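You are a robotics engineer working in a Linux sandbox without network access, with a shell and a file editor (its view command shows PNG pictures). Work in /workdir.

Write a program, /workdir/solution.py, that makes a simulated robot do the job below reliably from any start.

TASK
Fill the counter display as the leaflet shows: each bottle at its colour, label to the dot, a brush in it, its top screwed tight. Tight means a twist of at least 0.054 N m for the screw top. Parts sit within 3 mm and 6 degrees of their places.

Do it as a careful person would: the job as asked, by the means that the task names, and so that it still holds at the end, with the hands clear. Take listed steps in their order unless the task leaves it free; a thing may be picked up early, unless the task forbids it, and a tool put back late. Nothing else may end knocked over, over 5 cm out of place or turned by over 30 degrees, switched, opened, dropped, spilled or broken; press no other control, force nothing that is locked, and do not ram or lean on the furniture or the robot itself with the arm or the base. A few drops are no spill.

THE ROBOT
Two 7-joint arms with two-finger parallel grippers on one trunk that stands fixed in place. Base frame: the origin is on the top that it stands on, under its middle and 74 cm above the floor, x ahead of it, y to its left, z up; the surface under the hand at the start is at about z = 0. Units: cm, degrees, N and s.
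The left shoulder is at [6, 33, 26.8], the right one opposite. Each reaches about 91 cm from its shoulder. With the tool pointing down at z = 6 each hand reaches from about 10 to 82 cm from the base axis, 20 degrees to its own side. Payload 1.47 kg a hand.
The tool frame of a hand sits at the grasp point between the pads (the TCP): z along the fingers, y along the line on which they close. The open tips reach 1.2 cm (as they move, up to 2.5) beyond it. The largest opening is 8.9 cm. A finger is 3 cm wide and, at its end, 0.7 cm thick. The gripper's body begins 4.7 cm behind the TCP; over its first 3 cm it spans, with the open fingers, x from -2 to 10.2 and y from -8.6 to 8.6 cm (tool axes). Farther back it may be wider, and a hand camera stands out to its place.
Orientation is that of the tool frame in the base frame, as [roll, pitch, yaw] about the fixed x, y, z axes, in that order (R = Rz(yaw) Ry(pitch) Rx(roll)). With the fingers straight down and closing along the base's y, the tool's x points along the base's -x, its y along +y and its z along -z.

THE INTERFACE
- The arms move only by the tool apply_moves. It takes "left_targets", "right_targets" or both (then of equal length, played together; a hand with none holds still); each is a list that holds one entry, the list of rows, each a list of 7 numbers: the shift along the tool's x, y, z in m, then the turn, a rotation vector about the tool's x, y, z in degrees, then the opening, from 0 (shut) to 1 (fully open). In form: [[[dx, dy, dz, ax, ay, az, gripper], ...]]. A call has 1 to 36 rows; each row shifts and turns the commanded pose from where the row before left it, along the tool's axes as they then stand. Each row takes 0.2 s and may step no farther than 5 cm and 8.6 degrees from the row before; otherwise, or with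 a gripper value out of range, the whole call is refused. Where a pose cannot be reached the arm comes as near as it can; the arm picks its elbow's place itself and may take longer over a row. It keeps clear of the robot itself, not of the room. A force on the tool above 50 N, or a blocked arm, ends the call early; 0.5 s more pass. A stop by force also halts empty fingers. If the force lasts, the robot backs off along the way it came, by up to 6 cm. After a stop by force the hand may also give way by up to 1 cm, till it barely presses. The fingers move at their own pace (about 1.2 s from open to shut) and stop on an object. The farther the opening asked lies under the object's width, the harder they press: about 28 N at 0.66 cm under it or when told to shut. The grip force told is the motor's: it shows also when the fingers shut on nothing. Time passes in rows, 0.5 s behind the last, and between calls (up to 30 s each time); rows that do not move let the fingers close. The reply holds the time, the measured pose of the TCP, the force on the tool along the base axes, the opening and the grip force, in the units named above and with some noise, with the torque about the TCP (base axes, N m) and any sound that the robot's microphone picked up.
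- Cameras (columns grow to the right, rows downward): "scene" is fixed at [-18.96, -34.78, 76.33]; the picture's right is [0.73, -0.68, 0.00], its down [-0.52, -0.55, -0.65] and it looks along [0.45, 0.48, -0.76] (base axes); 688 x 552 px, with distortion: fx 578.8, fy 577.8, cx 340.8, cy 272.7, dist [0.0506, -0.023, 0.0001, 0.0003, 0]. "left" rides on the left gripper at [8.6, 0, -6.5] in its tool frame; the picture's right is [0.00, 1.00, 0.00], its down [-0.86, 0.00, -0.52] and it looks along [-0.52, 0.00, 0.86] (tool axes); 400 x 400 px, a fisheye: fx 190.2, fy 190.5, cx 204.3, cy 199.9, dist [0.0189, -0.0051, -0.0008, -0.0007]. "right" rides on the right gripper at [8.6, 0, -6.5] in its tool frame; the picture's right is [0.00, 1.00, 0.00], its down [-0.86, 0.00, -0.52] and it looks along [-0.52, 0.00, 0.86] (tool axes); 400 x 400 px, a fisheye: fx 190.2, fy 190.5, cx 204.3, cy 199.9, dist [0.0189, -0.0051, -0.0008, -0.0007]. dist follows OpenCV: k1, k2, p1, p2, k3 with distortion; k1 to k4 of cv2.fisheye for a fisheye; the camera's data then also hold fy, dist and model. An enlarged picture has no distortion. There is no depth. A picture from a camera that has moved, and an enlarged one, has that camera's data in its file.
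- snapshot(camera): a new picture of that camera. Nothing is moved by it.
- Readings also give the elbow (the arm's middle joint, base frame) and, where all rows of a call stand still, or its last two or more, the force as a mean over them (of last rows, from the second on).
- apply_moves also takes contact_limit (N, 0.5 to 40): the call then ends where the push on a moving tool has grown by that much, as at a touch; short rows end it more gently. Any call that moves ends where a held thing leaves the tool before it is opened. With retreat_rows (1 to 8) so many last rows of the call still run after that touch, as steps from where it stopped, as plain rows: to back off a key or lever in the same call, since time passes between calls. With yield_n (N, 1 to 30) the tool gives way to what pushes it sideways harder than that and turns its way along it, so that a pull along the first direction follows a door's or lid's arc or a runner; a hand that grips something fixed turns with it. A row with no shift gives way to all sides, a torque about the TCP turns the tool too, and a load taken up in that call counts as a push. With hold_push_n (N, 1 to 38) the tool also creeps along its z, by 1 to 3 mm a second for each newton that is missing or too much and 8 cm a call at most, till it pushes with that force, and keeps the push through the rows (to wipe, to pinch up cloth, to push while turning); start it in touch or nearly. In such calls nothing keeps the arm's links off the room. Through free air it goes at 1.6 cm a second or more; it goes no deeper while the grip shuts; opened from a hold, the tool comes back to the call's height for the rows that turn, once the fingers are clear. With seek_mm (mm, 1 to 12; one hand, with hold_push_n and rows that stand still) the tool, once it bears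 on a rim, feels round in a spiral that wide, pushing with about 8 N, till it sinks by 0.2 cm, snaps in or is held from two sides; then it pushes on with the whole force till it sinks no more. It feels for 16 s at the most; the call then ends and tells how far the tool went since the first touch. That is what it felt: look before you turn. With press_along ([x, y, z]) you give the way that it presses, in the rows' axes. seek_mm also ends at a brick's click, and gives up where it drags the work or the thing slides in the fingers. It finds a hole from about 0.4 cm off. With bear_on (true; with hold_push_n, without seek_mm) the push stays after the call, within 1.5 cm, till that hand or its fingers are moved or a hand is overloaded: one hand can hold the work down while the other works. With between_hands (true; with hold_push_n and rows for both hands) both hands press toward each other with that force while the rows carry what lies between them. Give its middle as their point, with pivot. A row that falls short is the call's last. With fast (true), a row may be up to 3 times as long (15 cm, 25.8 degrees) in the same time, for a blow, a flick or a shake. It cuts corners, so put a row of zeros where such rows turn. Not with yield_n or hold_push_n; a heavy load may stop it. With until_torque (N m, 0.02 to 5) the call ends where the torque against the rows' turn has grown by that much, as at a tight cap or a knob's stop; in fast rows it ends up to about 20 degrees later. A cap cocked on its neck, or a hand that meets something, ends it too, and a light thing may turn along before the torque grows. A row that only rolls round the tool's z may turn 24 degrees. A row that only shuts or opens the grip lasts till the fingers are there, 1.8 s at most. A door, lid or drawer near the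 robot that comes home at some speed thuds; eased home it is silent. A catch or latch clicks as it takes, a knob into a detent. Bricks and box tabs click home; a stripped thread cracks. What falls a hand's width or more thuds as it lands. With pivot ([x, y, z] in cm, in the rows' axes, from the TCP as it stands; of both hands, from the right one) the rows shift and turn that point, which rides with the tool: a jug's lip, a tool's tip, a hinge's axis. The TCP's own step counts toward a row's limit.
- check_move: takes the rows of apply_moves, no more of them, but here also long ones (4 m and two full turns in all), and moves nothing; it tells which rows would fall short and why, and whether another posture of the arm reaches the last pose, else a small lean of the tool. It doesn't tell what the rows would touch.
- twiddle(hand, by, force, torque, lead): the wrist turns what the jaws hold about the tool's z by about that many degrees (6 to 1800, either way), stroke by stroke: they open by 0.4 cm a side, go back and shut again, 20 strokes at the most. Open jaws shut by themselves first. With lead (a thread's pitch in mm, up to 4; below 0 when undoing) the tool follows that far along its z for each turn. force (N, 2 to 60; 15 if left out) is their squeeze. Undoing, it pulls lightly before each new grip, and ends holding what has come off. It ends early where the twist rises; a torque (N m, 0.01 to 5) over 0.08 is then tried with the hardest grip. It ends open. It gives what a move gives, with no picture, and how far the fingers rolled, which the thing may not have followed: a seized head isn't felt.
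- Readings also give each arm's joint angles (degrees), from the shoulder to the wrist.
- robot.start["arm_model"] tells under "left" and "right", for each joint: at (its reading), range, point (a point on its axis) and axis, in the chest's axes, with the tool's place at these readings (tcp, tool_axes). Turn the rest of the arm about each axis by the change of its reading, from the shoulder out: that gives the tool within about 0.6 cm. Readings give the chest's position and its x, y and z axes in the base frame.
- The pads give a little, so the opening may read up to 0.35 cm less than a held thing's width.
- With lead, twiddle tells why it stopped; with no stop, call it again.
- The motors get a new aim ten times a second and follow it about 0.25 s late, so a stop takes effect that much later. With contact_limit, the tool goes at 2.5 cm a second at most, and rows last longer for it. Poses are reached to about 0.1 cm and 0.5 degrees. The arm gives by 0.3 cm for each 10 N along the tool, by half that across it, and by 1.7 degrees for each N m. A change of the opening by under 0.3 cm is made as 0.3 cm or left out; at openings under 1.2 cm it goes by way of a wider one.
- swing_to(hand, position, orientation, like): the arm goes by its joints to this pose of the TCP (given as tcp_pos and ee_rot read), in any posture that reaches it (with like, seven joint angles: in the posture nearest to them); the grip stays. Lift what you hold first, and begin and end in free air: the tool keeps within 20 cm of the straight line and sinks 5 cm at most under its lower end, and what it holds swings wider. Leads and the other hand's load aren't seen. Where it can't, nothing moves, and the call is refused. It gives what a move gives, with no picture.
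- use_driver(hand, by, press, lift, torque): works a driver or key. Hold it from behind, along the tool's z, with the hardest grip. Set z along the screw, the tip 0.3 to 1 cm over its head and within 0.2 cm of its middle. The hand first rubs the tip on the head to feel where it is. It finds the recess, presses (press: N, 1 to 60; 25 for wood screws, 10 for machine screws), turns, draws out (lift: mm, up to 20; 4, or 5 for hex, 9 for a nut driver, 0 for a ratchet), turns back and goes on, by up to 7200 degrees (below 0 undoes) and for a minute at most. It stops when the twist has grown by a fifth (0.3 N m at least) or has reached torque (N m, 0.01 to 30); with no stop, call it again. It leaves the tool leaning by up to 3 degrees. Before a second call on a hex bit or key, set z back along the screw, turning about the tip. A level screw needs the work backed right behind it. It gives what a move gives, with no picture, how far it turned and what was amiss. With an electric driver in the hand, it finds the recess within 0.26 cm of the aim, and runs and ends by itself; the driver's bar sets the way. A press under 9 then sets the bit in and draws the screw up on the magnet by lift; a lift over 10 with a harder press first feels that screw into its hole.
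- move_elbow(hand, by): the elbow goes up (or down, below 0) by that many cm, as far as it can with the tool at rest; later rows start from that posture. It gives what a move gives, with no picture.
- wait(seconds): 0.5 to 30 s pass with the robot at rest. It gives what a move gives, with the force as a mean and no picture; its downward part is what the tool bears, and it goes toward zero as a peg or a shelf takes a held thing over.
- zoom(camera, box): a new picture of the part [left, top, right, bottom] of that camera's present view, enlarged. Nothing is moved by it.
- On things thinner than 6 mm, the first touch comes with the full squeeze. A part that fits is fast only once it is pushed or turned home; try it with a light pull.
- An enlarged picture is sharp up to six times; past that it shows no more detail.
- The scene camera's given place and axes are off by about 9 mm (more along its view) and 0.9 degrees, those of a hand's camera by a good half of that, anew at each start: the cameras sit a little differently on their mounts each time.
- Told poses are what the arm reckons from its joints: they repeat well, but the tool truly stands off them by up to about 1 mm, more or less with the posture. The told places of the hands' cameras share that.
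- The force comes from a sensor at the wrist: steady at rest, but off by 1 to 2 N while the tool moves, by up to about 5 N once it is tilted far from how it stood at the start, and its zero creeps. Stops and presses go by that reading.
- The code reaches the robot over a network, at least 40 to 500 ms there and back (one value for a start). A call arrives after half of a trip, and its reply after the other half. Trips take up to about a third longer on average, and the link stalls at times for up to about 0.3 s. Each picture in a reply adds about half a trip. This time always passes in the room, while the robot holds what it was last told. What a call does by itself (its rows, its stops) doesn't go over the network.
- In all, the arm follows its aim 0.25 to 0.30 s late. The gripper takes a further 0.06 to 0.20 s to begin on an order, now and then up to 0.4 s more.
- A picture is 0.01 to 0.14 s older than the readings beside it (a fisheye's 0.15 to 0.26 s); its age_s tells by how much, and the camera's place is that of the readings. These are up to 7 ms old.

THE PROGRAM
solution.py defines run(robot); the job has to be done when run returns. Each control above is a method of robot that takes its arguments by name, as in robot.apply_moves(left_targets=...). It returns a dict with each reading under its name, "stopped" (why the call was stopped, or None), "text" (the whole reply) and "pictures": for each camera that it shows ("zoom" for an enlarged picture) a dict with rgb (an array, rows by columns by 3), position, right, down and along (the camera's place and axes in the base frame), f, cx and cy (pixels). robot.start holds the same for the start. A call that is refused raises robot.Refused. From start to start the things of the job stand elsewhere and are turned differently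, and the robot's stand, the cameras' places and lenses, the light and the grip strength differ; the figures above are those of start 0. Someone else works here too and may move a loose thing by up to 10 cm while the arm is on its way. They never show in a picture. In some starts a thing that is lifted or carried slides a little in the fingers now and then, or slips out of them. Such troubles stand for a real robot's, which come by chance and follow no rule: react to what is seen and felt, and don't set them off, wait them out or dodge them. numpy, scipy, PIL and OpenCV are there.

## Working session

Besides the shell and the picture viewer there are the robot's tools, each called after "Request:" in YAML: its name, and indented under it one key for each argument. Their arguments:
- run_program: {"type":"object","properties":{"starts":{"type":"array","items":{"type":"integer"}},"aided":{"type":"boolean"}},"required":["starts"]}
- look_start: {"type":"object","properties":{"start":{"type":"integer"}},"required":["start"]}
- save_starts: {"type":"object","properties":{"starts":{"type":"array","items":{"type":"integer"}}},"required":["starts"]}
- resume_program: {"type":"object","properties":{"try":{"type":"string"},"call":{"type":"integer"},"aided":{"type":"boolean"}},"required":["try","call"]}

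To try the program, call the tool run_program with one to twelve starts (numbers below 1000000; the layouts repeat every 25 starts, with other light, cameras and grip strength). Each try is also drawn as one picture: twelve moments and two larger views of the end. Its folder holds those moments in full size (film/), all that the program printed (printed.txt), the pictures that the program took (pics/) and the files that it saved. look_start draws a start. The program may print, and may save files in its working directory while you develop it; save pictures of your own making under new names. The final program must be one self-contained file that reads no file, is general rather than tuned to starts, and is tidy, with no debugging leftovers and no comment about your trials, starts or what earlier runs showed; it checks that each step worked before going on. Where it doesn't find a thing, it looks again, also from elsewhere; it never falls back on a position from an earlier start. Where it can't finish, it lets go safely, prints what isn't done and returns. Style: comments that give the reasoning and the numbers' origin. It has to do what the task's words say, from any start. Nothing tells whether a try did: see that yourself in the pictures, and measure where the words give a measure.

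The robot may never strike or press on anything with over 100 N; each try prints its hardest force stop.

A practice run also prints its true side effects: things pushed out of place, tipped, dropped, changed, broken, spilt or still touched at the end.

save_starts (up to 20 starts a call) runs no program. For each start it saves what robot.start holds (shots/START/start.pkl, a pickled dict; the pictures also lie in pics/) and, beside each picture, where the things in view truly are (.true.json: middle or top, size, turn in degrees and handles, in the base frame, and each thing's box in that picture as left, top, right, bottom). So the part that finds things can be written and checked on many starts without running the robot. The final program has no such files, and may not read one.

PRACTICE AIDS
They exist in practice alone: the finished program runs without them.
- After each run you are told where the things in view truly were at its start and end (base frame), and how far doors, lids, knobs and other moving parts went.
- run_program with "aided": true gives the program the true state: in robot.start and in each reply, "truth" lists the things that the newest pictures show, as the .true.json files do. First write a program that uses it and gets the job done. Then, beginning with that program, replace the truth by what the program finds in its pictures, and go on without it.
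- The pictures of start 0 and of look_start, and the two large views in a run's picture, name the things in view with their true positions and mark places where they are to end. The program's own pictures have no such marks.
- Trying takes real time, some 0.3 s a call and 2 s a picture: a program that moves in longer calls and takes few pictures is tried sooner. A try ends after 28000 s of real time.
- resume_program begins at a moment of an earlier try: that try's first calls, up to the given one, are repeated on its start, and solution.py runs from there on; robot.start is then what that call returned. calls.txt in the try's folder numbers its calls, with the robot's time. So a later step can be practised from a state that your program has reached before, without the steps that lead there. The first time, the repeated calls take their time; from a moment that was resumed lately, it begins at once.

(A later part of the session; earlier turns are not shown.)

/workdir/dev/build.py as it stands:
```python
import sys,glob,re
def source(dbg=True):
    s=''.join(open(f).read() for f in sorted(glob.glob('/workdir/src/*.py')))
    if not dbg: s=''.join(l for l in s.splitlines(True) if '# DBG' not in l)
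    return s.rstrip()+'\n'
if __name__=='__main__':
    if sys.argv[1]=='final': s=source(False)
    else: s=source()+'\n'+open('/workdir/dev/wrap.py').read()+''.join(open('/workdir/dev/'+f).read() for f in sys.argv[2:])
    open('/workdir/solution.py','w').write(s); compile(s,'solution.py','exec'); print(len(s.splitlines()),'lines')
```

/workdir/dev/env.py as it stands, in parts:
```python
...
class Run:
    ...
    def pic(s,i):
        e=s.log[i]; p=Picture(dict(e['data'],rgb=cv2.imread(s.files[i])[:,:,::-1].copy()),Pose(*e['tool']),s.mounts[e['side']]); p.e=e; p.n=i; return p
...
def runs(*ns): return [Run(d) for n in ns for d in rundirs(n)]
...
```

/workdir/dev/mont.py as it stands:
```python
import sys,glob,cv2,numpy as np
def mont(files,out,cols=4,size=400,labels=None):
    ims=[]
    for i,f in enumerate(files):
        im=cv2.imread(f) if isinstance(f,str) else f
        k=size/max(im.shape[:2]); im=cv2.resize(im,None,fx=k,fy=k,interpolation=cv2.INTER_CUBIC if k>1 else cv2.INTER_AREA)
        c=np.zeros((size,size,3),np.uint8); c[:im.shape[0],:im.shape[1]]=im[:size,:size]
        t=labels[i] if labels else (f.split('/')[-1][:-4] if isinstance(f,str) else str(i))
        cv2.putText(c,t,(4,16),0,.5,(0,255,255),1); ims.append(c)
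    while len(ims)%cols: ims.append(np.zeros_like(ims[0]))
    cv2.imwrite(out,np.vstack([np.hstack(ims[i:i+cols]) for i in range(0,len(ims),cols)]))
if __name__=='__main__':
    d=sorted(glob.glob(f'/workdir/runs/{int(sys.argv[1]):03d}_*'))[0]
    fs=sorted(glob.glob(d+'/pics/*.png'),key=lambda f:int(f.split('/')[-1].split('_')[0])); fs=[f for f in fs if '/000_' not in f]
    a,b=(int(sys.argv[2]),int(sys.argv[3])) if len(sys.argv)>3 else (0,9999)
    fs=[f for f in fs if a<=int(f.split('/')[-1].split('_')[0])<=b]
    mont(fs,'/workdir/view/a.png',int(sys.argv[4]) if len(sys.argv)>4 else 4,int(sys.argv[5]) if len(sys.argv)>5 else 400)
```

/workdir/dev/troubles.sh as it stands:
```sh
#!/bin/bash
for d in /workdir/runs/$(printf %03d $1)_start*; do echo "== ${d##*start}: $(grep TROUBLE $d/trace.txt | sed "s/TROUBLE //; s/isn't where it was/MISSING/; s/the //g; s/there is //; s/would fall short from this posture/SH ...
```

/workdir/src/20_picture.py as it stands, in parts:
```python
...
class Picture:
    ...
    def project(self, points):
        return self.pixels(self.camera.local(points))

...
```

Request:
run_program:
  starts: [203,207,209,214,215,217,218,219,220,221,222,223]
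  aided: true

```text
start 203: the program ran to its end; ended at 1825 s after 1074 calls; force stops 0; side effects: none; picture: runs/042_start203/film.png
truly, at the start (base frame, cm): counter display middle [23.5, -21.4, 1.1], turned 91.0 degrees; square bottle middle [6.8, 11.8, 2.5], turned -62.0 degrees; bottle brush insert middle [20.5, -41.5, 3.4], turned -90.0 degrees; square bottle middle [10.8, -45.5, 2.5], turned 82.0 degrees; bottle brush insert middle [20.5, -45.0, 3.4], turned -90.0 degrees; square bottle middle [38.3, -1.0, 2.5], turned 34.0 degrees; bottle brush insert middle [20.5, -48.5, 3.4], turned -90.0 degrees; square bottle middle [13.7, 15.0, 2.5], turned 54.0 degrees; bottle brush insert middle [24.5, -41.5, 3.4], turned -90.0 degrees; square bottle middle [27.5, 20.1, 2.5], turned 130.0 degrees; bottle brush insert middle [24.5, -45.0, 3.4], turned -90.0 degrees; square bottle middle [19.4, -62.5, 2.5], turned 165.0 degrees; bottle brush insert middle [24.5, -48.5, 3.4], turned -90.0 degrees; header card middle [36.0, -43.9, 6.1], turned -83.0 degrees; screw top middle [30.9, 4.0, 1.0], turned -94.0 degrees; screw top middle [10.5, -1.7, 1.7], turned -117.0 degrees
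truly, at the end (base frame, cm): counter display middle [23.4, -21.4, 1.1], turned 91.0 degrees; square bottle middle [23.6, -33.9, 3.7], turned 92.0 degrees; bottle brush insert middle [23.6, -28.9, 4.5], turned -58.0 degrees; square bottle middle [23.6, -28.9, 3.7], turned 91.0 degrees; bottle brush insert middle [23.4, -19.0, 4.5], turned 2.0 degrees; square bottle middle [23.5, -23.9, 3.7], turned 91.0 degrees; bottle brush insert middle [23.3, -8.9, 4.5], turned 1.0 degrees; square bottle middle [23.4, -18.9, 3.7], turned 91.0 degrees; bottle brush insert middle [23.6, -33.9, 4.5], turned -89.0 degrees; square bottle middle [23.4, -13.9, 3.7], turned 91.0 degrees; bottle brush insert middle [23.4, -23.9, 4.5], turned -58.0 degrees; square bottle middle [23.3, -8.9, 3.7], turned 91.0 degrees; bottle brush insert middle [23.4, -14.0, 4.5], turned 11.0 degrees; header card middle [19.3, -21.4, 6.3], turned 90.0 degrees; screw top middle [23.4, -18.9, 6.7], turned 62.0 degrees; screw top middle [23.5, -23.9, 6.7], turned -140.0 degrees
The display is filled.

start 207: the program ran to its end; ended at 1959 s after 1209 calls; force stops 0; side effects: none; picture: runs/042_start207/film.png
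truly, at the start (base frame, cm): counter display middle [19.1, 8.2, 1.1], turned -88.0 degrees; bottle brush insert middle [19.7, -15.1, 3.4], turned -95.0 degrees; square bottle middle [5.2, -24.0, 2.5], turned 110.0 degrees; bottle brush insert middle [19.4, -18.6, 3.4], turned -95.0 degrees; square bottle middle [44.4, 36.7, 2.5], turned 7.0 degrees; bottle brush insert middle [19.1, -22.1, 3.4], turned -95.0 degrees; square bottle middle [19.6, 47.6, 2.5], turned -100.0 degrees; bottle brush insert middle [23.7, -15.4, 3.4], turned -95.0 degrees; square bottle middle [26.6, 55.6, 2.5], turned -54.0 degrees; bottle brush insert middle [23.4, -18.9, 3.4], turned -95.0 degrees; square bottle middle [26.9, -33.1, 2.5], turned -34.0 degrees; bottle brush insert middle [23.1, -22.4, 3.4], turned -95.0 degrees; header card middle [32.2, -12.1, 6.1], turned -87.0 degrees; screw top middle [28.3, 24.6, 1.7], turned -72.0 degrees; screw top middle [17.1, 31.0, 1.0], turned 82.0 degrees; screw top middle [37.4, 22.6, 1.7], turned -90.0 degrees
truly, at the end (base frame, cm): counter display middle [19.1, 8.2, 1.1], turned -88.0 degrees; square bottle middle [18.7, 20.7, 3.7], turned -88.0 degrees; bottle brush insert middle [18.7, 20.7, 4.5], turned -84.0 degrees; square bottle middle [18.9, 15.7, 3.7], turned -88.0 degrees; bottle brush insert middle [19.0, 10.6, 4.5], turned -119.0 degrees; square bottle middle [19.0, 10.7, 3.7], turned -88.0 degrees; square bottle middle [19.1, 5.7, 3.7], turned -88.0 degrees; bottle brush insert middle [18.9, 15.7, 4.5], turned -115.0 degrees; square bottle middle [19.3, 0.7, 3.7], turned -88.0 degrees; square bottle middle [19.4, -4.3, 3.7], turned -88.0 degrees; header card middle [23.3, 8.3, 6.3], turned -88.0 degrees; screw top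 middle [18.7, 20.7, 6.7], turned 23.0 degrees; screw top middle [18.9, 15.7, 6.7], turned -70.0 degrees; screw top middle [19.1, 5.7, 6.7], turned -88.0 degrees; screw top middle [19.3, 0.7, 6.7], turned -76.0 degrees; screw top middle [19.0, 10.7, 6.7], turned -166.0 degrees
The display is filled.

start 209: the program ran to its end; ended at 1757 s after 1170 calls; force stops 0; side effects: none; picture: runs/042_start209/film.png
truly, at the start (base frame, cm): counter display middle [26.6, 13.7, 1.1], turned -175.0 degrees; square bottle middle [9.0, 47.4, 2.5], turned -142.0 degrees; bottle brush insert middle [17.9, -3.4, 3.4], turned -98.0 degrees; square bottle middle [8.8, -16.9, 2.5], turned 126.0 degrees; bottle brush insert middle [17.4, -6.9, 3.4], turned -98.0 degrees; square bottle middle [26.7, 54.5, 2.5], turned 155.0 degrees; bottle brush insert middle [16.9, -10.4, 3.4], turned -98.0 degrees; square bottle middle [16.1, 43.0, 2.5], turned -147.0 degrees; bottle brush insert middle [21.9, -4.0, 3.4], turned -98.0 degrees; square bottle middle [37.5, 58.7, 2.5], turned -118.0 degrees; bottle brush insert middle [21.4, -7.5, 3.4], turned -98.0 degrees; square bottle middle [28.9, -23.4, 2.5], turned -4.0 degrees; bottle brush insert middle [20.9, -10.9, 3.4], turned -98.0 degrees; header card middle [37.7, -7.7, 6.1], turned -109.0 degrees; screw top middle [2.5, 21.8, 1.0], turned -158.0 degrees; screw top middle [34.9, 40.0, 1.0], turned -151.0 degrees
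truly, at the end (base frame, cm): counter display middle [26.6, 13.6, 1.1], turned -175.0 degrees; square bottle middle [39.0, 14.6, 3.7], turned -175.0 degrees; square bottle middle [34.1, 14.2, 3.7], turned -174.0 degrees; square bottle middle [29.1, 13.8, 3.7], turned -175.0 degrees; bottle brush insert middle [14.2, 12.6, 4.5], turned -85.0 degrees; square bottle middle [24.1, 13.4, 3.7], turned -174.0 degrees; square bottle middle [19.1, 13.0, 3.7], turned -174.0 degrees; square bottle middle [14.1, 12.6, 3.7], turned -175.0 degrees; header card middle [27.0, 9.4, 6.3], turned -175.0 degrees; screw top middle [39.0, 14.6, 6.7], turned 49.0 degrees; screw top middle [24.1, 13.4, 6.7], turned -66.0 degrees; screw top middle [29.1, 13.8, 6.7], turned -48.0 degrees; screw top middle [14.1, 12.6, 6.7], turned -171.0 degrees; screw top middle [34.1, 14.2, 6.7], turned -66.0 degrees; screw top middle [19.1, 13.0, 6.7], turned -109.0 degrees
The display is filled.

start 214: the program ran to its end; ended at 2001 s after 1079 calls; force stops 0; side effects: none; picture: runs/042_start214/film.png
truly, at the start (base frame, cm): counter display middle [22.1, 13.4, 1.1], turned 9.0 degrees; square bottle middle [5.6, 62.4, 2.5], turned 84.0 degrees; bottle brush insert middle [22.6, 1.3, 3.4], turned -98.0 degrees; square bottle middle [12.3, -8.2, 2.5], turned -147.0 degrees; bottle brush insert middle [22.1, -2.1, 3.4], turned -98.0 degrees; square bottle middle [25.2, 55.0, 2.5], turned -147.0 degrees; bottle brush insert middle [21.6, -5.6, 3.4], turned -98.0 degrees; bottle brush insert middle [26.5, 0.8, 3.4], turned -98.0 degrees; square bottle middle [33.6, 60.5, 2.5], turned 178.0 degrees; bottle brush insert middle [26.0, -2.7, 3.4], turned -98.0 degrees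; square bottle middle [25.1, -15.5, 2.5], turned -5.0 degrees; bottle brush insert middle [25.5, -6.2, 3.4], turned -98.0 degrees; header card middle [34.9, -9.4, 6.1], turned -104.0 degrees; screw top middle [31.9, 28.6, 1.0], turned 99.0 degrees; screw top middle [21.3, 41.3, 1.0], turned 96.0 degrees; screw top middle [25.6, 32.4, 1.0], turned -173.0 degrees
truly, at the end (base frame, cm): counter display middle [22.1, 13.4, 1.1], turned 9.0 degrees; square bottle middle [9.7, 11.4, 3.7], turned 10.0 degrees; square bottle middle [14.7, 12.2, 3.7], turned 10.0 degrees; square bottle middle [19.6, 13.0, 3.7], turned 10.0 degrees; square bottle middle [24.6, 13.8, 3.7], turned 10.0 degrees; square bottle middle [29.5, 14.6, 3.7], turned 10.0 degrees; square bottle middle [34.4, 15.4, 3.7], turned 10.0 degrees; header card middle [21.4, 17.5, 6.3], turned 9.0 degrees; screw top middle [9.7, 11.4, 6.7], turned 145.0 degrees; screw top middle [19.6, 13.0, 6.7], turned -60.0 degrees; screw top middle [14.7, 12.2, 6.7], turned -64.0 degrees; screw top middle [29.5, 14.6, 6.7], turned -79.0 degrees; screw top middle [24.6, 13.8, 6.7], turned 60.0 degrees; screw top middle [34.4, 15.4, 6.7], turned 117.0 degrees
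The display is filled.

start 215: the program ran to its end; ended at 1757 s after 1124 calls; force stops 0; side effects: none; picture: runs/042_start215/film.png
truly, at the start (base frame, cm): counter display middle [21.5, -21.1, 1.1], turned -90.0 degrees; square bottle middle [9.4, 18.5, 2.5], turned -177.0 degrees; bottle brush insert middle [22.7, -43.8, 3.4], turned -84.0 degrees; square bottle middle [15.8, -48.8, 2.5], turned 5.0 degrees; bottle brush insert middle [23.1, -47.3, 3.4], turned -84.0 degrees; square bottle middle [45.3, 8.0, 2.5], turned -140.0 degrees; bottle brush insert middle [23.4, -50.8, 3.4], turned -84.0 degrees; square bottle middle [21.7, 16.8, 2.5], turned -85.0 degrees; bottle brush insert middle [26.7, -43.4, 3.4], turned -84.0 degrees; square bottle middle [36.1, 11.0, 2.5], turned -144.0 degrees; bottle brush insert middle [27.0, -46.9, 3.4], turned -84.0 degrees; square bottle middle [20.6, -57.5, 2.5], turned -69.0 degrees; bottle brush insert middle [27.4, -50.4, 3.4], turned -84.0 degrees; header card middle [36.1, -46.4, 6.1], turned -84.0 degrees; screw top middle [6.5, -6.1, 1.0], turned 16.0 degrees; screw top middle [17.3, 0.0, 1.7], turned -120.0 degrees
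truly, at the end (base frame, cm): counter display middle [21.6, -21.1, 1.1], turned -90.0 degrees; square bottle middle [21.6, -8.6, 3.7], turned -89.0 degrees; bottle brush insert middle [21.6, -8.6, 4.5], turned 7.0 degrees; square bottle middle [21.6, -13.6, 3.7], turned -90.0 degrees; bottle brush insert middle [21.6, -18.5, 4.5], turned -82.0 degrees; square bottle middle [21.6, -18.6, 3.7], turned -89.0 degrees; bottle brush insert middle [21.5, -28.6, 4.5], turned -53.0 degrees; square bottle middle [21.5, -23.6, 3.7], turned -89.0 degrees; bottle brush insert middle [21.6, -13.6, 4.5], turned -84.0 degrees; square bottle middle [21.6, -28.6, 3.7], turned -89.0 degrees; bottle brush insert middle [21.5, -23.6, 4.5], turned -22.0 degrees; square bottle middle [21.5, -33.6, 3.7], turned -89.0 degrees; bottle brush insert middle [21.5, -33.6, 4.5], turned -17.0 degrees; header card middle [25.7, -21.1, 6.3], turned -90.0 degrees; screw top middle [21.5, -23.6, 6.7], turned -41.0 degrees; screw top middle [21.6, -13.6, 6.7], turned -147.0 degrees
The display is filled.

start 217: the program ran to its end; ended at 2085 s after 1024 calls; force stops 0; side effects: none; picture: runs/042_start217/film.png
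truly, at the start (base frame, cm): counter display middle [25.8, 10.9, 1.1], turned -1.0 degrees; square bottle middle [25.1, 42.1, 2.5], turned 56.0 degrees; bottle brush insert middle [16.3, -15.1, 3.4], turned -70.0 degrees; square bottle middle [4.7, -18.5, 2.5], turned -2.0 degrees; bottle brush insert middle [17.5, -18.4, 3.4], turned -70.0 degrees; square bottle middle [31.3, 28.0, 2.5], turned -105.0 degrees; bottle brush insert middle [18.7, -21.6, 3.4], turned -70.0 degrees; square bottle middle [18.6, 36.1, 2.5], turned -21.0 degrees; bottle brush insert middle [20.0, -13.7, 3.4], turned -70.0 degrees; square bottle middle [45.4, 37.9, 2.5], turned 16.0 degrees; bottle brush insert middle [21.2, -17.0, 3.4], turned -70.0 degrees; square bottle middle [42.3, -26.9, 2.5], turned 19.0 degrees; bottle brush insert middle [22.4, -20.3, 3.4], turned -70.0 degrees; header card middle [37.5, -11.1, 6.1], turned -101.0 degrees; screw top middle [4.9, 21.5, 1.0], turned 95.0 degrees; screw top middle [15.7, 20.5, 1.0], turned 77.0 degrees
truly, at the end (base frame, cm): counter display middle [25.8, 10.9, 1.1], turned -1.0 degrees; square bottle middle [13.3, 11.0, 3.7], turned 0.0 degrees; bottle brush insert middle [18.4, 11.0, 4.5], turned -28.0 degrees; square bottle middle [18.4, 11.0, 3.7], turned 0.0 degrees; bottle brush insert middle [28.3, 10.9, 4.5], turned -57.0 degrees; square bottle middle [23.3, 10.9, 3.7], turned 0.0 degrees; bottle brush insert middle [38.3, 10.7, 4.5], turned -56.0 degrees; square bottle middle [28.3, 10.9, 3.7], turned 0.0 degrees; square bottle middle [33.3, 10.8, 3.7], turned 0.0 degrees; square bottle middle [38.3, 10.7, 3.7], turned 0.0 degrees; header card middle [25.9, 15.1, 6.3], turned -1.0 degrees; screw top middle [38.3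, 10.7, 6.7], turned 122.0 degrees; screw top middle [18.4, 11.0, 6.7], turned -69.0 degrees; screw top middle [23.3, 10.9, 6.7], turned -97.0 degrees; screw top middle [33.3, 10.8, 6.7], turned 176.0 degrees; screw top middle [28.3, 10.9, 6.7], turned -72.0 degrees
The display is filled.

start 218: the program ran to its end; ended at 1640 s after 1050 calls; force stops 0; side effects: none; picture: runs/042_start218/film.png
truly, at the start (base frame, cm): counter display middle [21.3, -1.6, 1.1], turned -89.0 degrees; square bottle middle [9.4, 23.9, 2.5], turned -108.0 degrees; bottle brush insert middle [16.0, -25.7, 3.4], turned -74.0 degrees; square bottle middle [22.2, -41.2, 2.5], turned 70.0 degrees; bottle brush insert middle [17.0, -29.1, 3.4], turned -74.0 degrees; square bottle middle [27.3, 35.4, 2.5], turned 111.0 degrees; bottle brush insert middle [17.9, -32.4, 3.4], turned -74.0 degrees; square bottle middle [6.1, 16.9, 2.5], turned 146.0 degrees; bottle brush insert middle [19.9, -24.6, 3.4], turned -74.0 degrees; square bottle middle [40.8, 21.3, 2.5], turned -41.0 degrees; bottle brush insert middle [20.8, -28.0, 3.4], turned -74.0 degrees; square bottle middle [42.2, -31.8, 2.5], turned -167.0 degrees; bottle brush insert middle [21.8, -31.4, 3.4], turned -74.0 degrees; header card middle [33.2, -25.2, 6.1], turned -95.0 degrees; screw top middle [5.1, 10.7, 1.0], turned -173.0 degrees; screw top middle [13.8, 27.3, 1.7], turned -88.0 degrees
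truly, at the end (base frame, cm): counter display middle [21.3, -1.6, 1.1], turned -89.0 degrees; square bottle middle [21.0, 10.9, 3.7], turned -88.0 degrees; bottle brush insert middle [21.1, 5.9, 4.5], turned -28.0 degrees; square bottle middle [21.1, 5.9, 3.7], turned -88.0 degrees; bottle brush insert middle [21.3, -4.1, 4.5], turned 36.0 degrees; square bottle middle [21.2, 0.9, 3.7], turned -88.0 degrees; bottle brush insert middle [21.6, -14.0, 4.5], turned 42.0 degrees; square bottle middle [21.3, -4.1, 3.7], turned -88.0 degrees; bottle brush insert middle [21.0, 10.9, 4.5], turned 3.0 degrees; square bottle middle [21.4, -9.1, 3.7], turned -88.0 degrees; bottle brush insert middle [21.2, 1.0, 4.5], turned 35.0 degrees; square bottle middle [21.6, -14.1, 3.7], turned -88.0 degrees; bottle brush insert middle [21.4, -9.1, 4.5], turned -26.0 degrees; header card middle [25.4, -1.4, 6.3], turned -89.0 degrees; screw top middle [21.3, -4.1, 6.7], turned -37.0 degrees; screw top middle [21.4, -9.1, 6.7], turned 161.0 degrees
The display is filled.

start 219: the program ran to its end; ended at 1826 s after 1037 calls; force stops 0; side effects: none; picture: runs/042_start219/film.png
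truly, at the start (base frame, cm): counter display middle [26.3, 4.5, 1.1], turned 34.0 degrees; square bottle middle [27.6, 39.0, 2.5], turned -103.0 degrees; bottle brush insert middle [13.7, -15.3, 3.4], turned -66.0 degrees; square bottle middle [2.3, -23.8, 2.5], turned 177.0 degrees; bottle brush insert middle [15.1, -18.5, 3.4], turned -66.0 degrees; square bottle middle [42.3, 29.4, 2.5], turned 46.0 degrees; bottle brush insert middle [16.6, -21.7, 3.4], turned -66.0 degrees; square bottle middle [20.8, 31.0, 2.5], turned 128.0 degrees; bottle brush insert middle [17.3, -13.7, 3.4], turned -66.0 degrees; square bottle middle [22.2, 48.0, 2.5], turned 167.0 degrees; bottle brush insert middle [18.8, -16.9, 3.4], turned -66.0 degrees; square bottle middle [21.3, -32.1, 2.5], turned 73.0 degrees; bottle brush insert middle [20.2, -20.1, 3.4], turned -66.0 degrees; header card middle [33.4, -21.6, 6.1], turned -63.0 degrees; screw top middle [14.6, 21.3, 1.0], turned 77.0 degrees; screw top middle [3.5, 15.6, 1.0], turned 33.0 degrees
truly, at the end (base frame, cm): counter display middle [26.3, 4.5, 1.1], turned 34.0 degrees; square bottle middle [15.9, -2.5, 3.7], turned 35.0 degrees; bottle brush insert middle [20.1, 0.2, 4.5], turned -44.0 degrees; square bottle middle [20.1, 0.3, 3.7], turned 35.0 degrees; square bottle middle [24.2, 3.0, 3.7], turned 35.0 degrees; square bottle middle [28.4, 5.8, 3.7], turned 35.0 degrees; bottle brush insert middle [15.9, -2.5, 4.5], turned -54.0 degrees; square bottle middle [32.5, 8.7, 3.7], turned 35.0 degrees; bottle brush insert middle [24.2, 3.0, 4.5], turned -54.0 degrees; square bottle middle [36.6, 11.5, 3.7], turned 35.0 degrees; bottle brush insert middle [32.5, 8.6, 4.5], turned -83.0 degrees; header card middle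 [23.9, 7.9, 6.3], turned 34.0 degrees; screw top middle [28.4, 5.8, 6.7], turned -50.0 degrees; screw top middle [20.1, 0.3, 6.7], turned 125.0 degrees; screw top middle [15.9, -2.5, 6.7], turned -80.0 degrees; screw top middle [32.5, 8.7, 6.7], turned 111.0 degrees
The display is filled.

start 220: the program ran to its end; ended at 1835 s after 1158 calls; force stops 0; side effects: none; picture: runs/042_start220/film.png
truly, at the start (base frame, cm): counter display middle [26.4, 4.0, 1.1], turned -179.0 degrees; square bottle middle [12.7, 49.6, 2.5], turned -68.0 degrees; bottle brush insert middle [18.9, -6.0, 3.4], turned -85.0 degrees; square bottle middle [0.5, -19.1, 2.5], turned -59.0 degrees; bottle brush insert middle [19.2, -9.5, 3.4], turned -85.0 degrees; square bottle middle [16.9, 32.3, 2.5], turned -97.0 degrees; bottle brush insert middle [19.5, -13.0, 3.4], turned -85.0 degrees; square bottle middle [12.3, 41.7, 2.5], turned -100.0 degrees; bottle brush insert middle [22.9, -5.7, 3.4], turned -85.0 degrees; square bottle middle [28.2, 49.0, 2.5], turned 95.0 degrees; bottle brush insert middle [23.2, -9.1, 3.4], turned -85.0 degrees; square bottle middle [10.6, -24.9, 2.5], turned -103.0 degrees; bottle brush insert middle [23.5, -12.6, 3.4], turned -85.0 degrees; header card middle [39.0, -12.2, 6.1], turned -85.0 degrees; screw top middle [8.9, 15.0, 1.0], turned -37.0 degrees; screw top middle [-0.4, 24.6, 1.0], turned 89.0 degrees
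truly, at the end (base frame, cm): counter display middle [26.4, 4.0, 1.1], turned -179.0 degrees; square bottle middle [38.9, 4.2, 3.7], turned -178.0 degrees; square bottle middle [33.9, 4.1, 3.7], turned -178.0 degrees; square bottle middle [28.9, 4.0, 3.7], turned -178.0 degrees; square bottle middle [23.9, 3.9, 3.7], turned -178.0 degrees; square bottle middle [18.9, 3.8, 3.7], turned -178.0 degrees; square bottle middle [13.9, 3.7, 3.7], turned -178.0 degrees; header card middle [26.6, -0.2, 6.3], turned -178.0 degrees; screw top middle [38.9, 4.2, 6.7], turned 139.0 degrees; screw top middle [23.9, 3.9, 6.7], turned -83.0 degrees; screw top middle [28.9, 4.0, 6.7], turned -83.0 degrees; screw top middle [18.9, 3.8, 6.7], turned -87.0 degrees; screw top middle [33.9, 4.1, 6.7], turned -110.0 degrees; screw top middle [13.9, 3.7, 6.7], turned 36.0 degrees
The display is filled.

start 221: the program ran to its end; ended at 1852 s after 1192 calls; force stops 0; side effects: none; picture: runs/042_start221/film.png
truly, at the start (base frame, cm): counter display middle [23.5, 20.0, 1.1], turned -90.0 degrees; square bottle middle [13.8, 57.0, 2.5], turned -101.0 degrees; bottle brush insert middle [10.0, 0.8, 3.4], turned -99.0 degrees; square bottle middle [17.5, -16.8, 2.5], turned -148.0 degrees; bottle brush insert middle [9.4, -2.7, 3.4], turned -99.0 degrees; square bottle middle [19.2, 56.3, 2.5], turned -82.0 degrees; bottle brush insert middle [8.9, -6.2, 3.4], turned -99.0 degrees; square bottle middle [18.0, 50.1, 2.5], turned 24.0 degrees; bottle brush insert middle [13.9, 0.2, 3.4], turned -99.0 degrees; square bottle middle [34.0, 61.6, 2.5], turned -10.0 degrees; bottle brush insert middle [13.4, -3.3, 3.4], turned -99.0 degrees; square bottle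 middle [32.1, -13.1, 2.5], turned -68.0 degrees; bottle brush insert middle [12.9, -6.8, 3.4], turned -99.0 degrees; header card middle [41.4, 4.6, 6.1], turned -105.0 degrees; screw top middle [8.0, 23.3, 1.0], turned -79.0 degrees; screw top middle [3.3, 41.2, 1.0], turned -87.0 degrees
truly, at the end (base frame, cm): counter display middle [23.5, 20.0, 1.1], turned -90.0 degrees; square bottle middle [23.5, 32.5, 3.7], turned -89.0 degrees; square bottle middle [23.5, 27.5, 3.7], turned -89.0 degrees; square bottle middle [23.5, 22.5, 3.7], turned -89.0 degrees; square bottle middle [23.5, 17.5, 3.7], turned -90.0 degrees; square bottle middle [23.5, 12.5, 3.7], turned -89.0 degrees; square bottle middle [23.5, 7.5, 3.7], turned -89.0 degrees; header card middle [27.8, 20.0, 6.3], turned -90.0 degrees; screw top middle [23.5, 32.5, 6.7], turned 81.0 degrees; screw top middle [23.5, 12.5, 6.7], turned -84.0 degrees; screw top middle [23.5, 22.5, 6.7], turned -123.0 degrees; screw top middle [23.5, 27.5, 6.7], turned -130.0 degrees; screw top middle [23.5, 17.5, 6.7], turned -98.0 degrees; screw top middle [23.5, 7.5, 6.7], turned -94.0 degrees
The display is filled.

start 222: the program ran to its end; ended at 1824 s after 1105 calls; force stops 0; side effects: none; picture: runs/042_start222/film.png
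truly, at the start (base frame, cm): counter display middle [20.7, 15.8, 1.1], turned 167.0 degrees; square bottle middle [7.7, 61.3, 2.5], turned 8.0 degrees; bottle brush insert middle [20.6, 2.7, 3.4], turned -104.0 degrees; square bottle middle [13.2, -14.6, 2.5], turned -100.0 degrees; bottle brush insert middle [19.8, -0.7, 3.4], turned -104.0 degrees; square bottle middle [35.9, 49.5, 2.5], turned -141.0 degrees; bottle brush insert middle [18.9, -4.1, 3.4], turned -104.0 degrees; square bottle middle [21.3, 57.8, 2.5], turned -115.0 degrees; bottle brush insert middle [24.5, 1.7, 3.4], turned -104.0 degrees; square bottle middle [46.5, 54.8, 2.5], turned 102.0 degrees; bottle brush insert middle [23.7, -1.7, 3.4], turned -104.0 degrees; square bottle middle [20.7, -23.7, 2.5], turned 171.0 degrees; bottle brush insert middle [22.8, -5.1, 3.4], turned -104.0 degrees; header card middle [37.2, -5.0, 6.1], turned -100.0 degrees; screw top middle [16.9, 40.4, 1.0], turned 99.0 degrees; screw top middle [7.8, 46.7, 1.0], turned -52.0 degrees
truly, at the end (base frame, cm): counter display middle [20.7, 15.8, 1.1], turned 167.0 degrees; square bottle middle [32.9, 13.0, 3.7], turned 168.0 degrees; square bottle middle [28.0, 14.1, 3.7], turned 168.0 degrees; square bottle middle [23.2, 15.3, 3.7], turned 168.0 degrees; square bottle middle [18.3, 16.4, 3.7], turned 168.0 degrees; square bottle middle [13.4, 17.5, 3.7], turned 168.0 degrees; square bottle middle [8.5, 18.6, 3.7], turned 167.0 degrees; header card middle [19.8, 11.8, 6.3], turned 167.0 degrees; screw top middle [18.3, 16.4, 6.7], turned -83.0 degrees; screw top middle [8.5, 18.6, 6.7], turned -156.0 degrees; screw top middle [32.9, 13.0, 6.7], turned -86.0 degrees; screw top middle [28.0, 14.1, 6.7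], turned -104.0 degrees; screw top middle [13.4, 17.5, 6.7], turned -160.0 degrees; screw top middle [23.2, 15.3, 6.7], turned -116.0 degrees
The display is filled.

start 223: the program ran to its end; ended at 1809 s after 1051 calls; force stops 0; side effects: none; picture: runs/042_start223/film.png
truly, at the start (base frame, cm): counter display middle [23.1, -0.6, 1.1], turned 172.0 degrees; bottle brush insert middle [20.0, -19.2, 3.4], turned -119.0 degrees; square bottle middle [30.1, -37.7, 2.5], turned -170.0 degrees; bottle brush insert middle [18.2, -22.2, 3.4], turned -119.0 degrees; square bottle middle [33.8, 20.5, 2.5], turned -21.0 degrees; bottle brush insert middle [16.5, -25.3, 3.4], turned -119.0 degrees; square bottle middle [9.1, 19.9, 2.5], turned -71.0 degrees; bottle brush insert middle [23.4, -21.1, 3.4], turned -119.0 degrees; square bottle middle [35.1, 36.0, 2.5], turned -84.0 degrees; bottle brush insert middle [21.7, -24.2, 3.4], turned -119.0 degrees; square bottle middle [42.0, -37.8, 2.5], turned 132.0 degrees; bottle brush insert middle [20.0, -27.2, 3.4], turned -119.0 degrees; header card middle [37.7, -19.0, 6.1], turned -68.0 degrees; screw top middle [16.5, 11.7, 1.0], turned -175.0 degrees; screw top middle [25.0, 30.4, 1.7], turned -86.0 degrees; screw top middle [21.4, 20.1, 1.0], turned 37.0 degrees
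truly, at the end (base frame, cm): counter display middle [23.1, -0.6, 1.1], turned 172.0 degrees; square bottle middle [35.5, -2.3, 3.7], turned 173.0 degrees; bottle brush insert middle [35.5, -2.3, 4.5], turned 26.0 degrees; square bottle middle [30.5, -1.6, 3.7], turned 173.0 degrees; bottle brush insert middle [25.5, -0.9, 4.5], turned -41.0 degrees; square bottle middle [25.6, -0.9, 3.7], turned 173.0 degrees; bottle brush insert middle [15.6, 0.5, 4.5], turned -76.0 degrees; square bottle middle [20.6, -0.2, 3.7], turned 173.0 degrees; bottle brush insert middle [30.5, -1.6, 4.5], turned -128.0 degrees; square bottle middle [15.6, 0.5, 3.7], turned 173.0 degrees; bottle brush insert middle [20.6, -0.2, 4.5], turned -106.0 degrees; square bottle middle [10.7, 1.2, 3.7], turned 173.0 degrees; bottle brush insert middle [10.7, 1.2, 4.5], turned -124.0 degrees; header card middle [22.5, -4.7, 6.3], turned 172.0 degrees; screw top middle [35.5, -2.3, 6.7], turned 113.0 degrees; screw top middle [10.7, 1.2, 6.7], turned -147.0 degrees
The display is filled.
```

```bash
cd /workdir/dev; W=500 ./troubles.sh 42; grep -h "GLITCH\|CRASH\|OTHER POST\|SWEEP\|held thing left" ../runs/042*/trace.txt | cut -c1-120; cat > last.py <<'EOF'
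from env import *
ims=[];ls=[]
for R in runs(*map(int,sys.argv[1:])):
    p=R.pic(len(R.log)-1); c=p.e['args'][0]; px=p.project(c); im=p.rgb[:,:,::-1]
    ims.append(im.copy()); ls.append(str(R.n))
mont(ims,'/workdir/view/a.png',4,400,ls)
EOF
python3 last.py 42
```

```text
== 203: 1603 a display MISSING;1615,1627,
== 207: 242 a bottle MISSING;412,
== 209: 858 a top doesn't get tight;1009,1655,
== 214: 
== 215: 351 a bottle MISSING;
== 217: 
== 218: 
== 219: 363 a bottle MISSING;
== 220: 253 a bottle MISSING;
== 221: 1590 a top MISSING;1784 a card MISSING;
== 222: 
== 223: 549 a bottle MISSING;
253   TEXT swing_to ['stopped (left hand): the held thing left the tool; the commanded pose is now the measured one']
549   TEXT swing_to ['heard: thud', 'stopped (right hand): the held thing left the tool; the commanded pose is now the m
```

View /workdir/view/a.png

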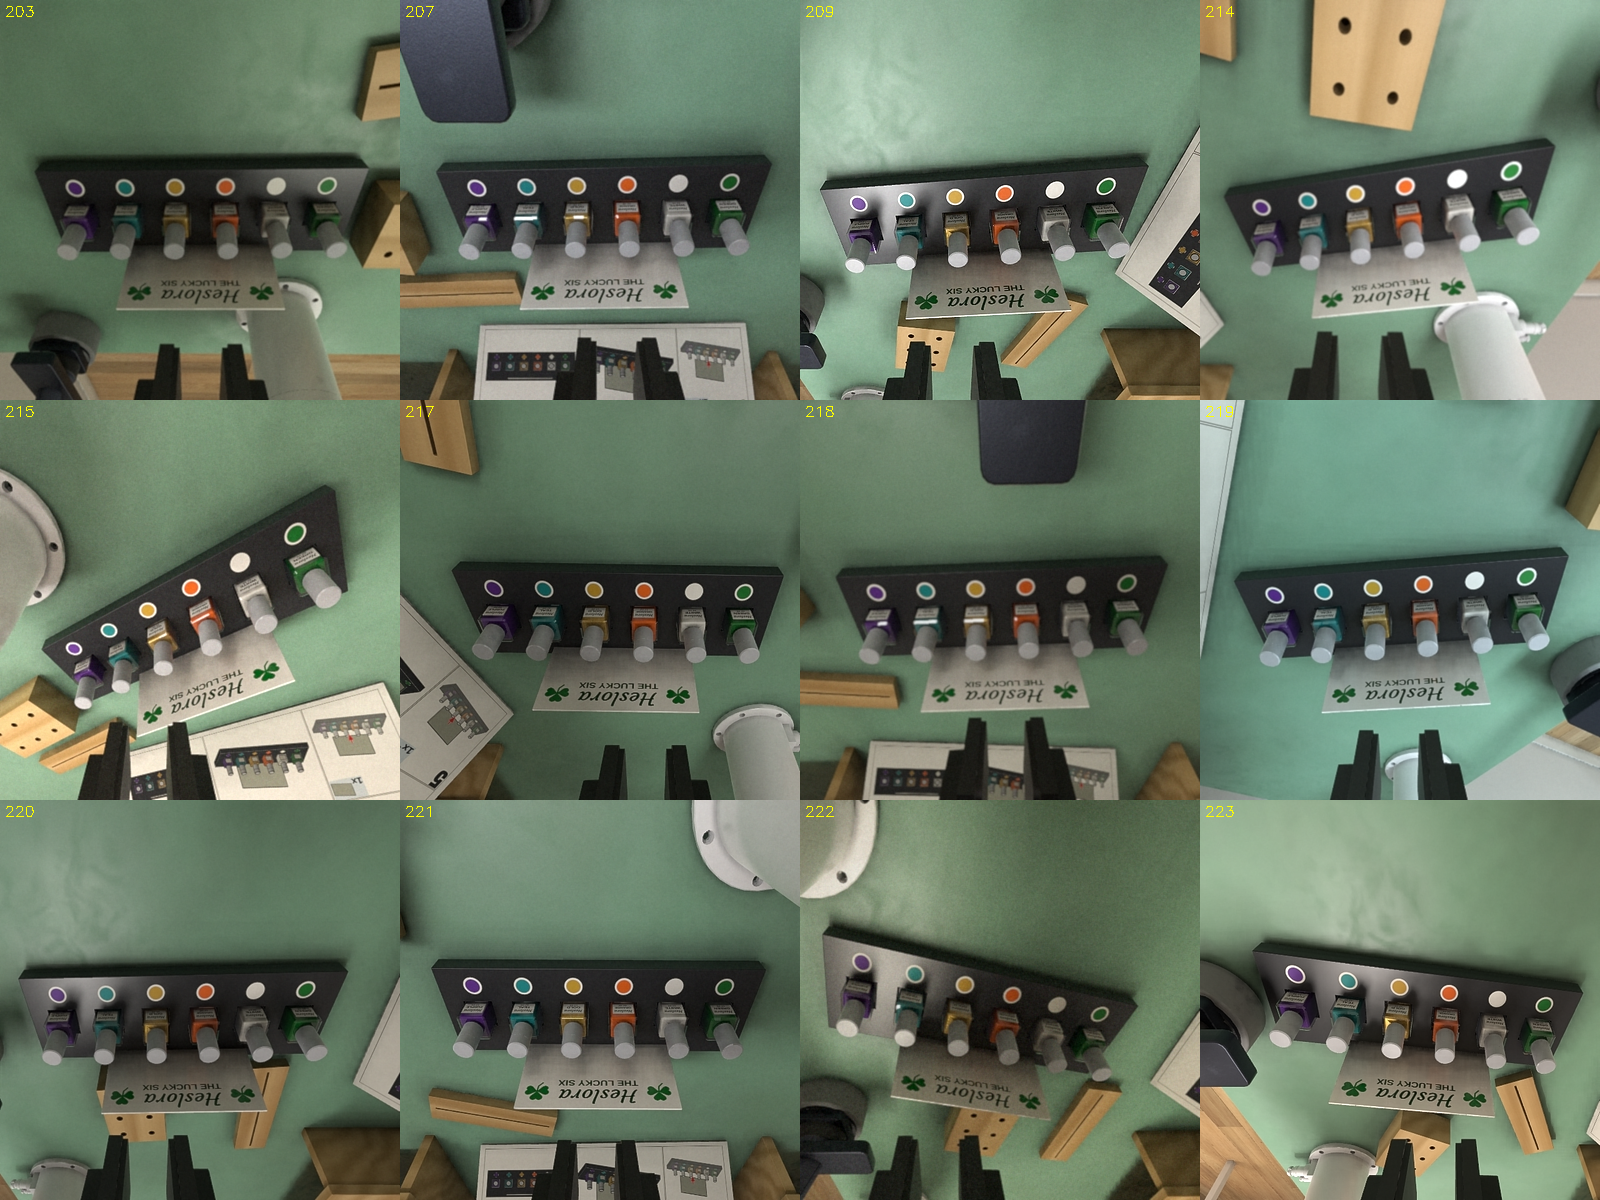

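```bash
cd /workdir; ls; ls src dev; wc -l src/*.py; cat dev/build.py
```

```text
dev
pics
runs
shots
solution.py
src
src_bak1
src_bak2
src_bak3
src_bak4
src_bak5
src_bak6
src_bak7
start0
view
dev:
build.py
c1.py
c2.py
c3.py
c4.py
drop0.py
drop1.py
e1.py
e10.py
e11.py
e12.py
e13.py
e14.py
e15.py
e2.py
e3.py
e4.py
e5.py
e6.py
e7.py
e8.py
e9.py
ed.py
env.py
f2.py
f3.py
f4.py
feas.py
few.py
fix13_left.pkl
fix13_right.pkl
full.py
g1.py
g2.py
g3.py
h1.py
h2.py
h3.py
h4.py
keep.pkl
kin0.py
last.py
mont.py
p1.py
p2.py
p3.py
p4.py
pic.py
pics.py
probes.pkl
r1.py
r2.py
s1.py
t1.py
t10.py
t11.py
t12.py
t13.py
t14.py
t15.py
t16.py
t17.py
t18.py
t19.py
t2.py
t20.py
t21.py
t3.py
t4.py
t5.py
t6.py
t7.py
t8.py
t9.py
tr.sh
troubles.sh
u1.py
u2.py
u3.py
u4.py
u5.py
u6.py
u7.py
u8.py
u9.py
v1.py
v2.py
v3.py
v4.py
v5.py
v6.py
v7.py
w1.py
w2.py
w3.py
w4.py
w5.py
w6.py
w7.py
w8.py
wrap.py
x1.py
x2.py
x3.py
x4.py
xlib.py

src:
00_head.py
10_geometry.py
15_things.py
20_picture.py
25_fitting.py
30_arm.py
40_hand.py
50_room.py
60_display.py
65_map.py
66_close.py
70_eyes.py
80_plan.py
85_work.py
90_job.py
    38 src/00_head.py
   150 src/10_geometry.py
    71 src/15_things.py
   130 src/20_picture.py
   109 src/25_fitting.py
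   158 src/30_arm.py
   145 src/40_hand.py
   476 src/50_room.py
    74 src/60_display.py
    61 src/65_map.py
   206 src/66_close.py
   256 src/70_eyes.py
   308 src/80_plan.py
   355 src/85_work.py
   278 src/90_job.py
  2815 total
import sys,glob,re
def source(dbg=True):
    s=''.join(open(f).read() for f in sorted(glob.glob('/workdir/src/*.py')))
    if not dbg: s=''.join(l for l in s.splitlines(True) if '# DBG' not in l)
    return s.rstrip()+'\n'
if __name__=='__main__':
    if sys.argv[1]=='final': s=source(False)
    else: s=source()+'\n'+open('/workdir/dev/wrap.py').read()+''.join(open('/workdir/dev/'+f).read() for f in sys.argv[2:])
    open('/workdir/solution.py','w').write(s); compile(s,'solution.py','exec'); print(len(s.splitlines()),'lines')
```

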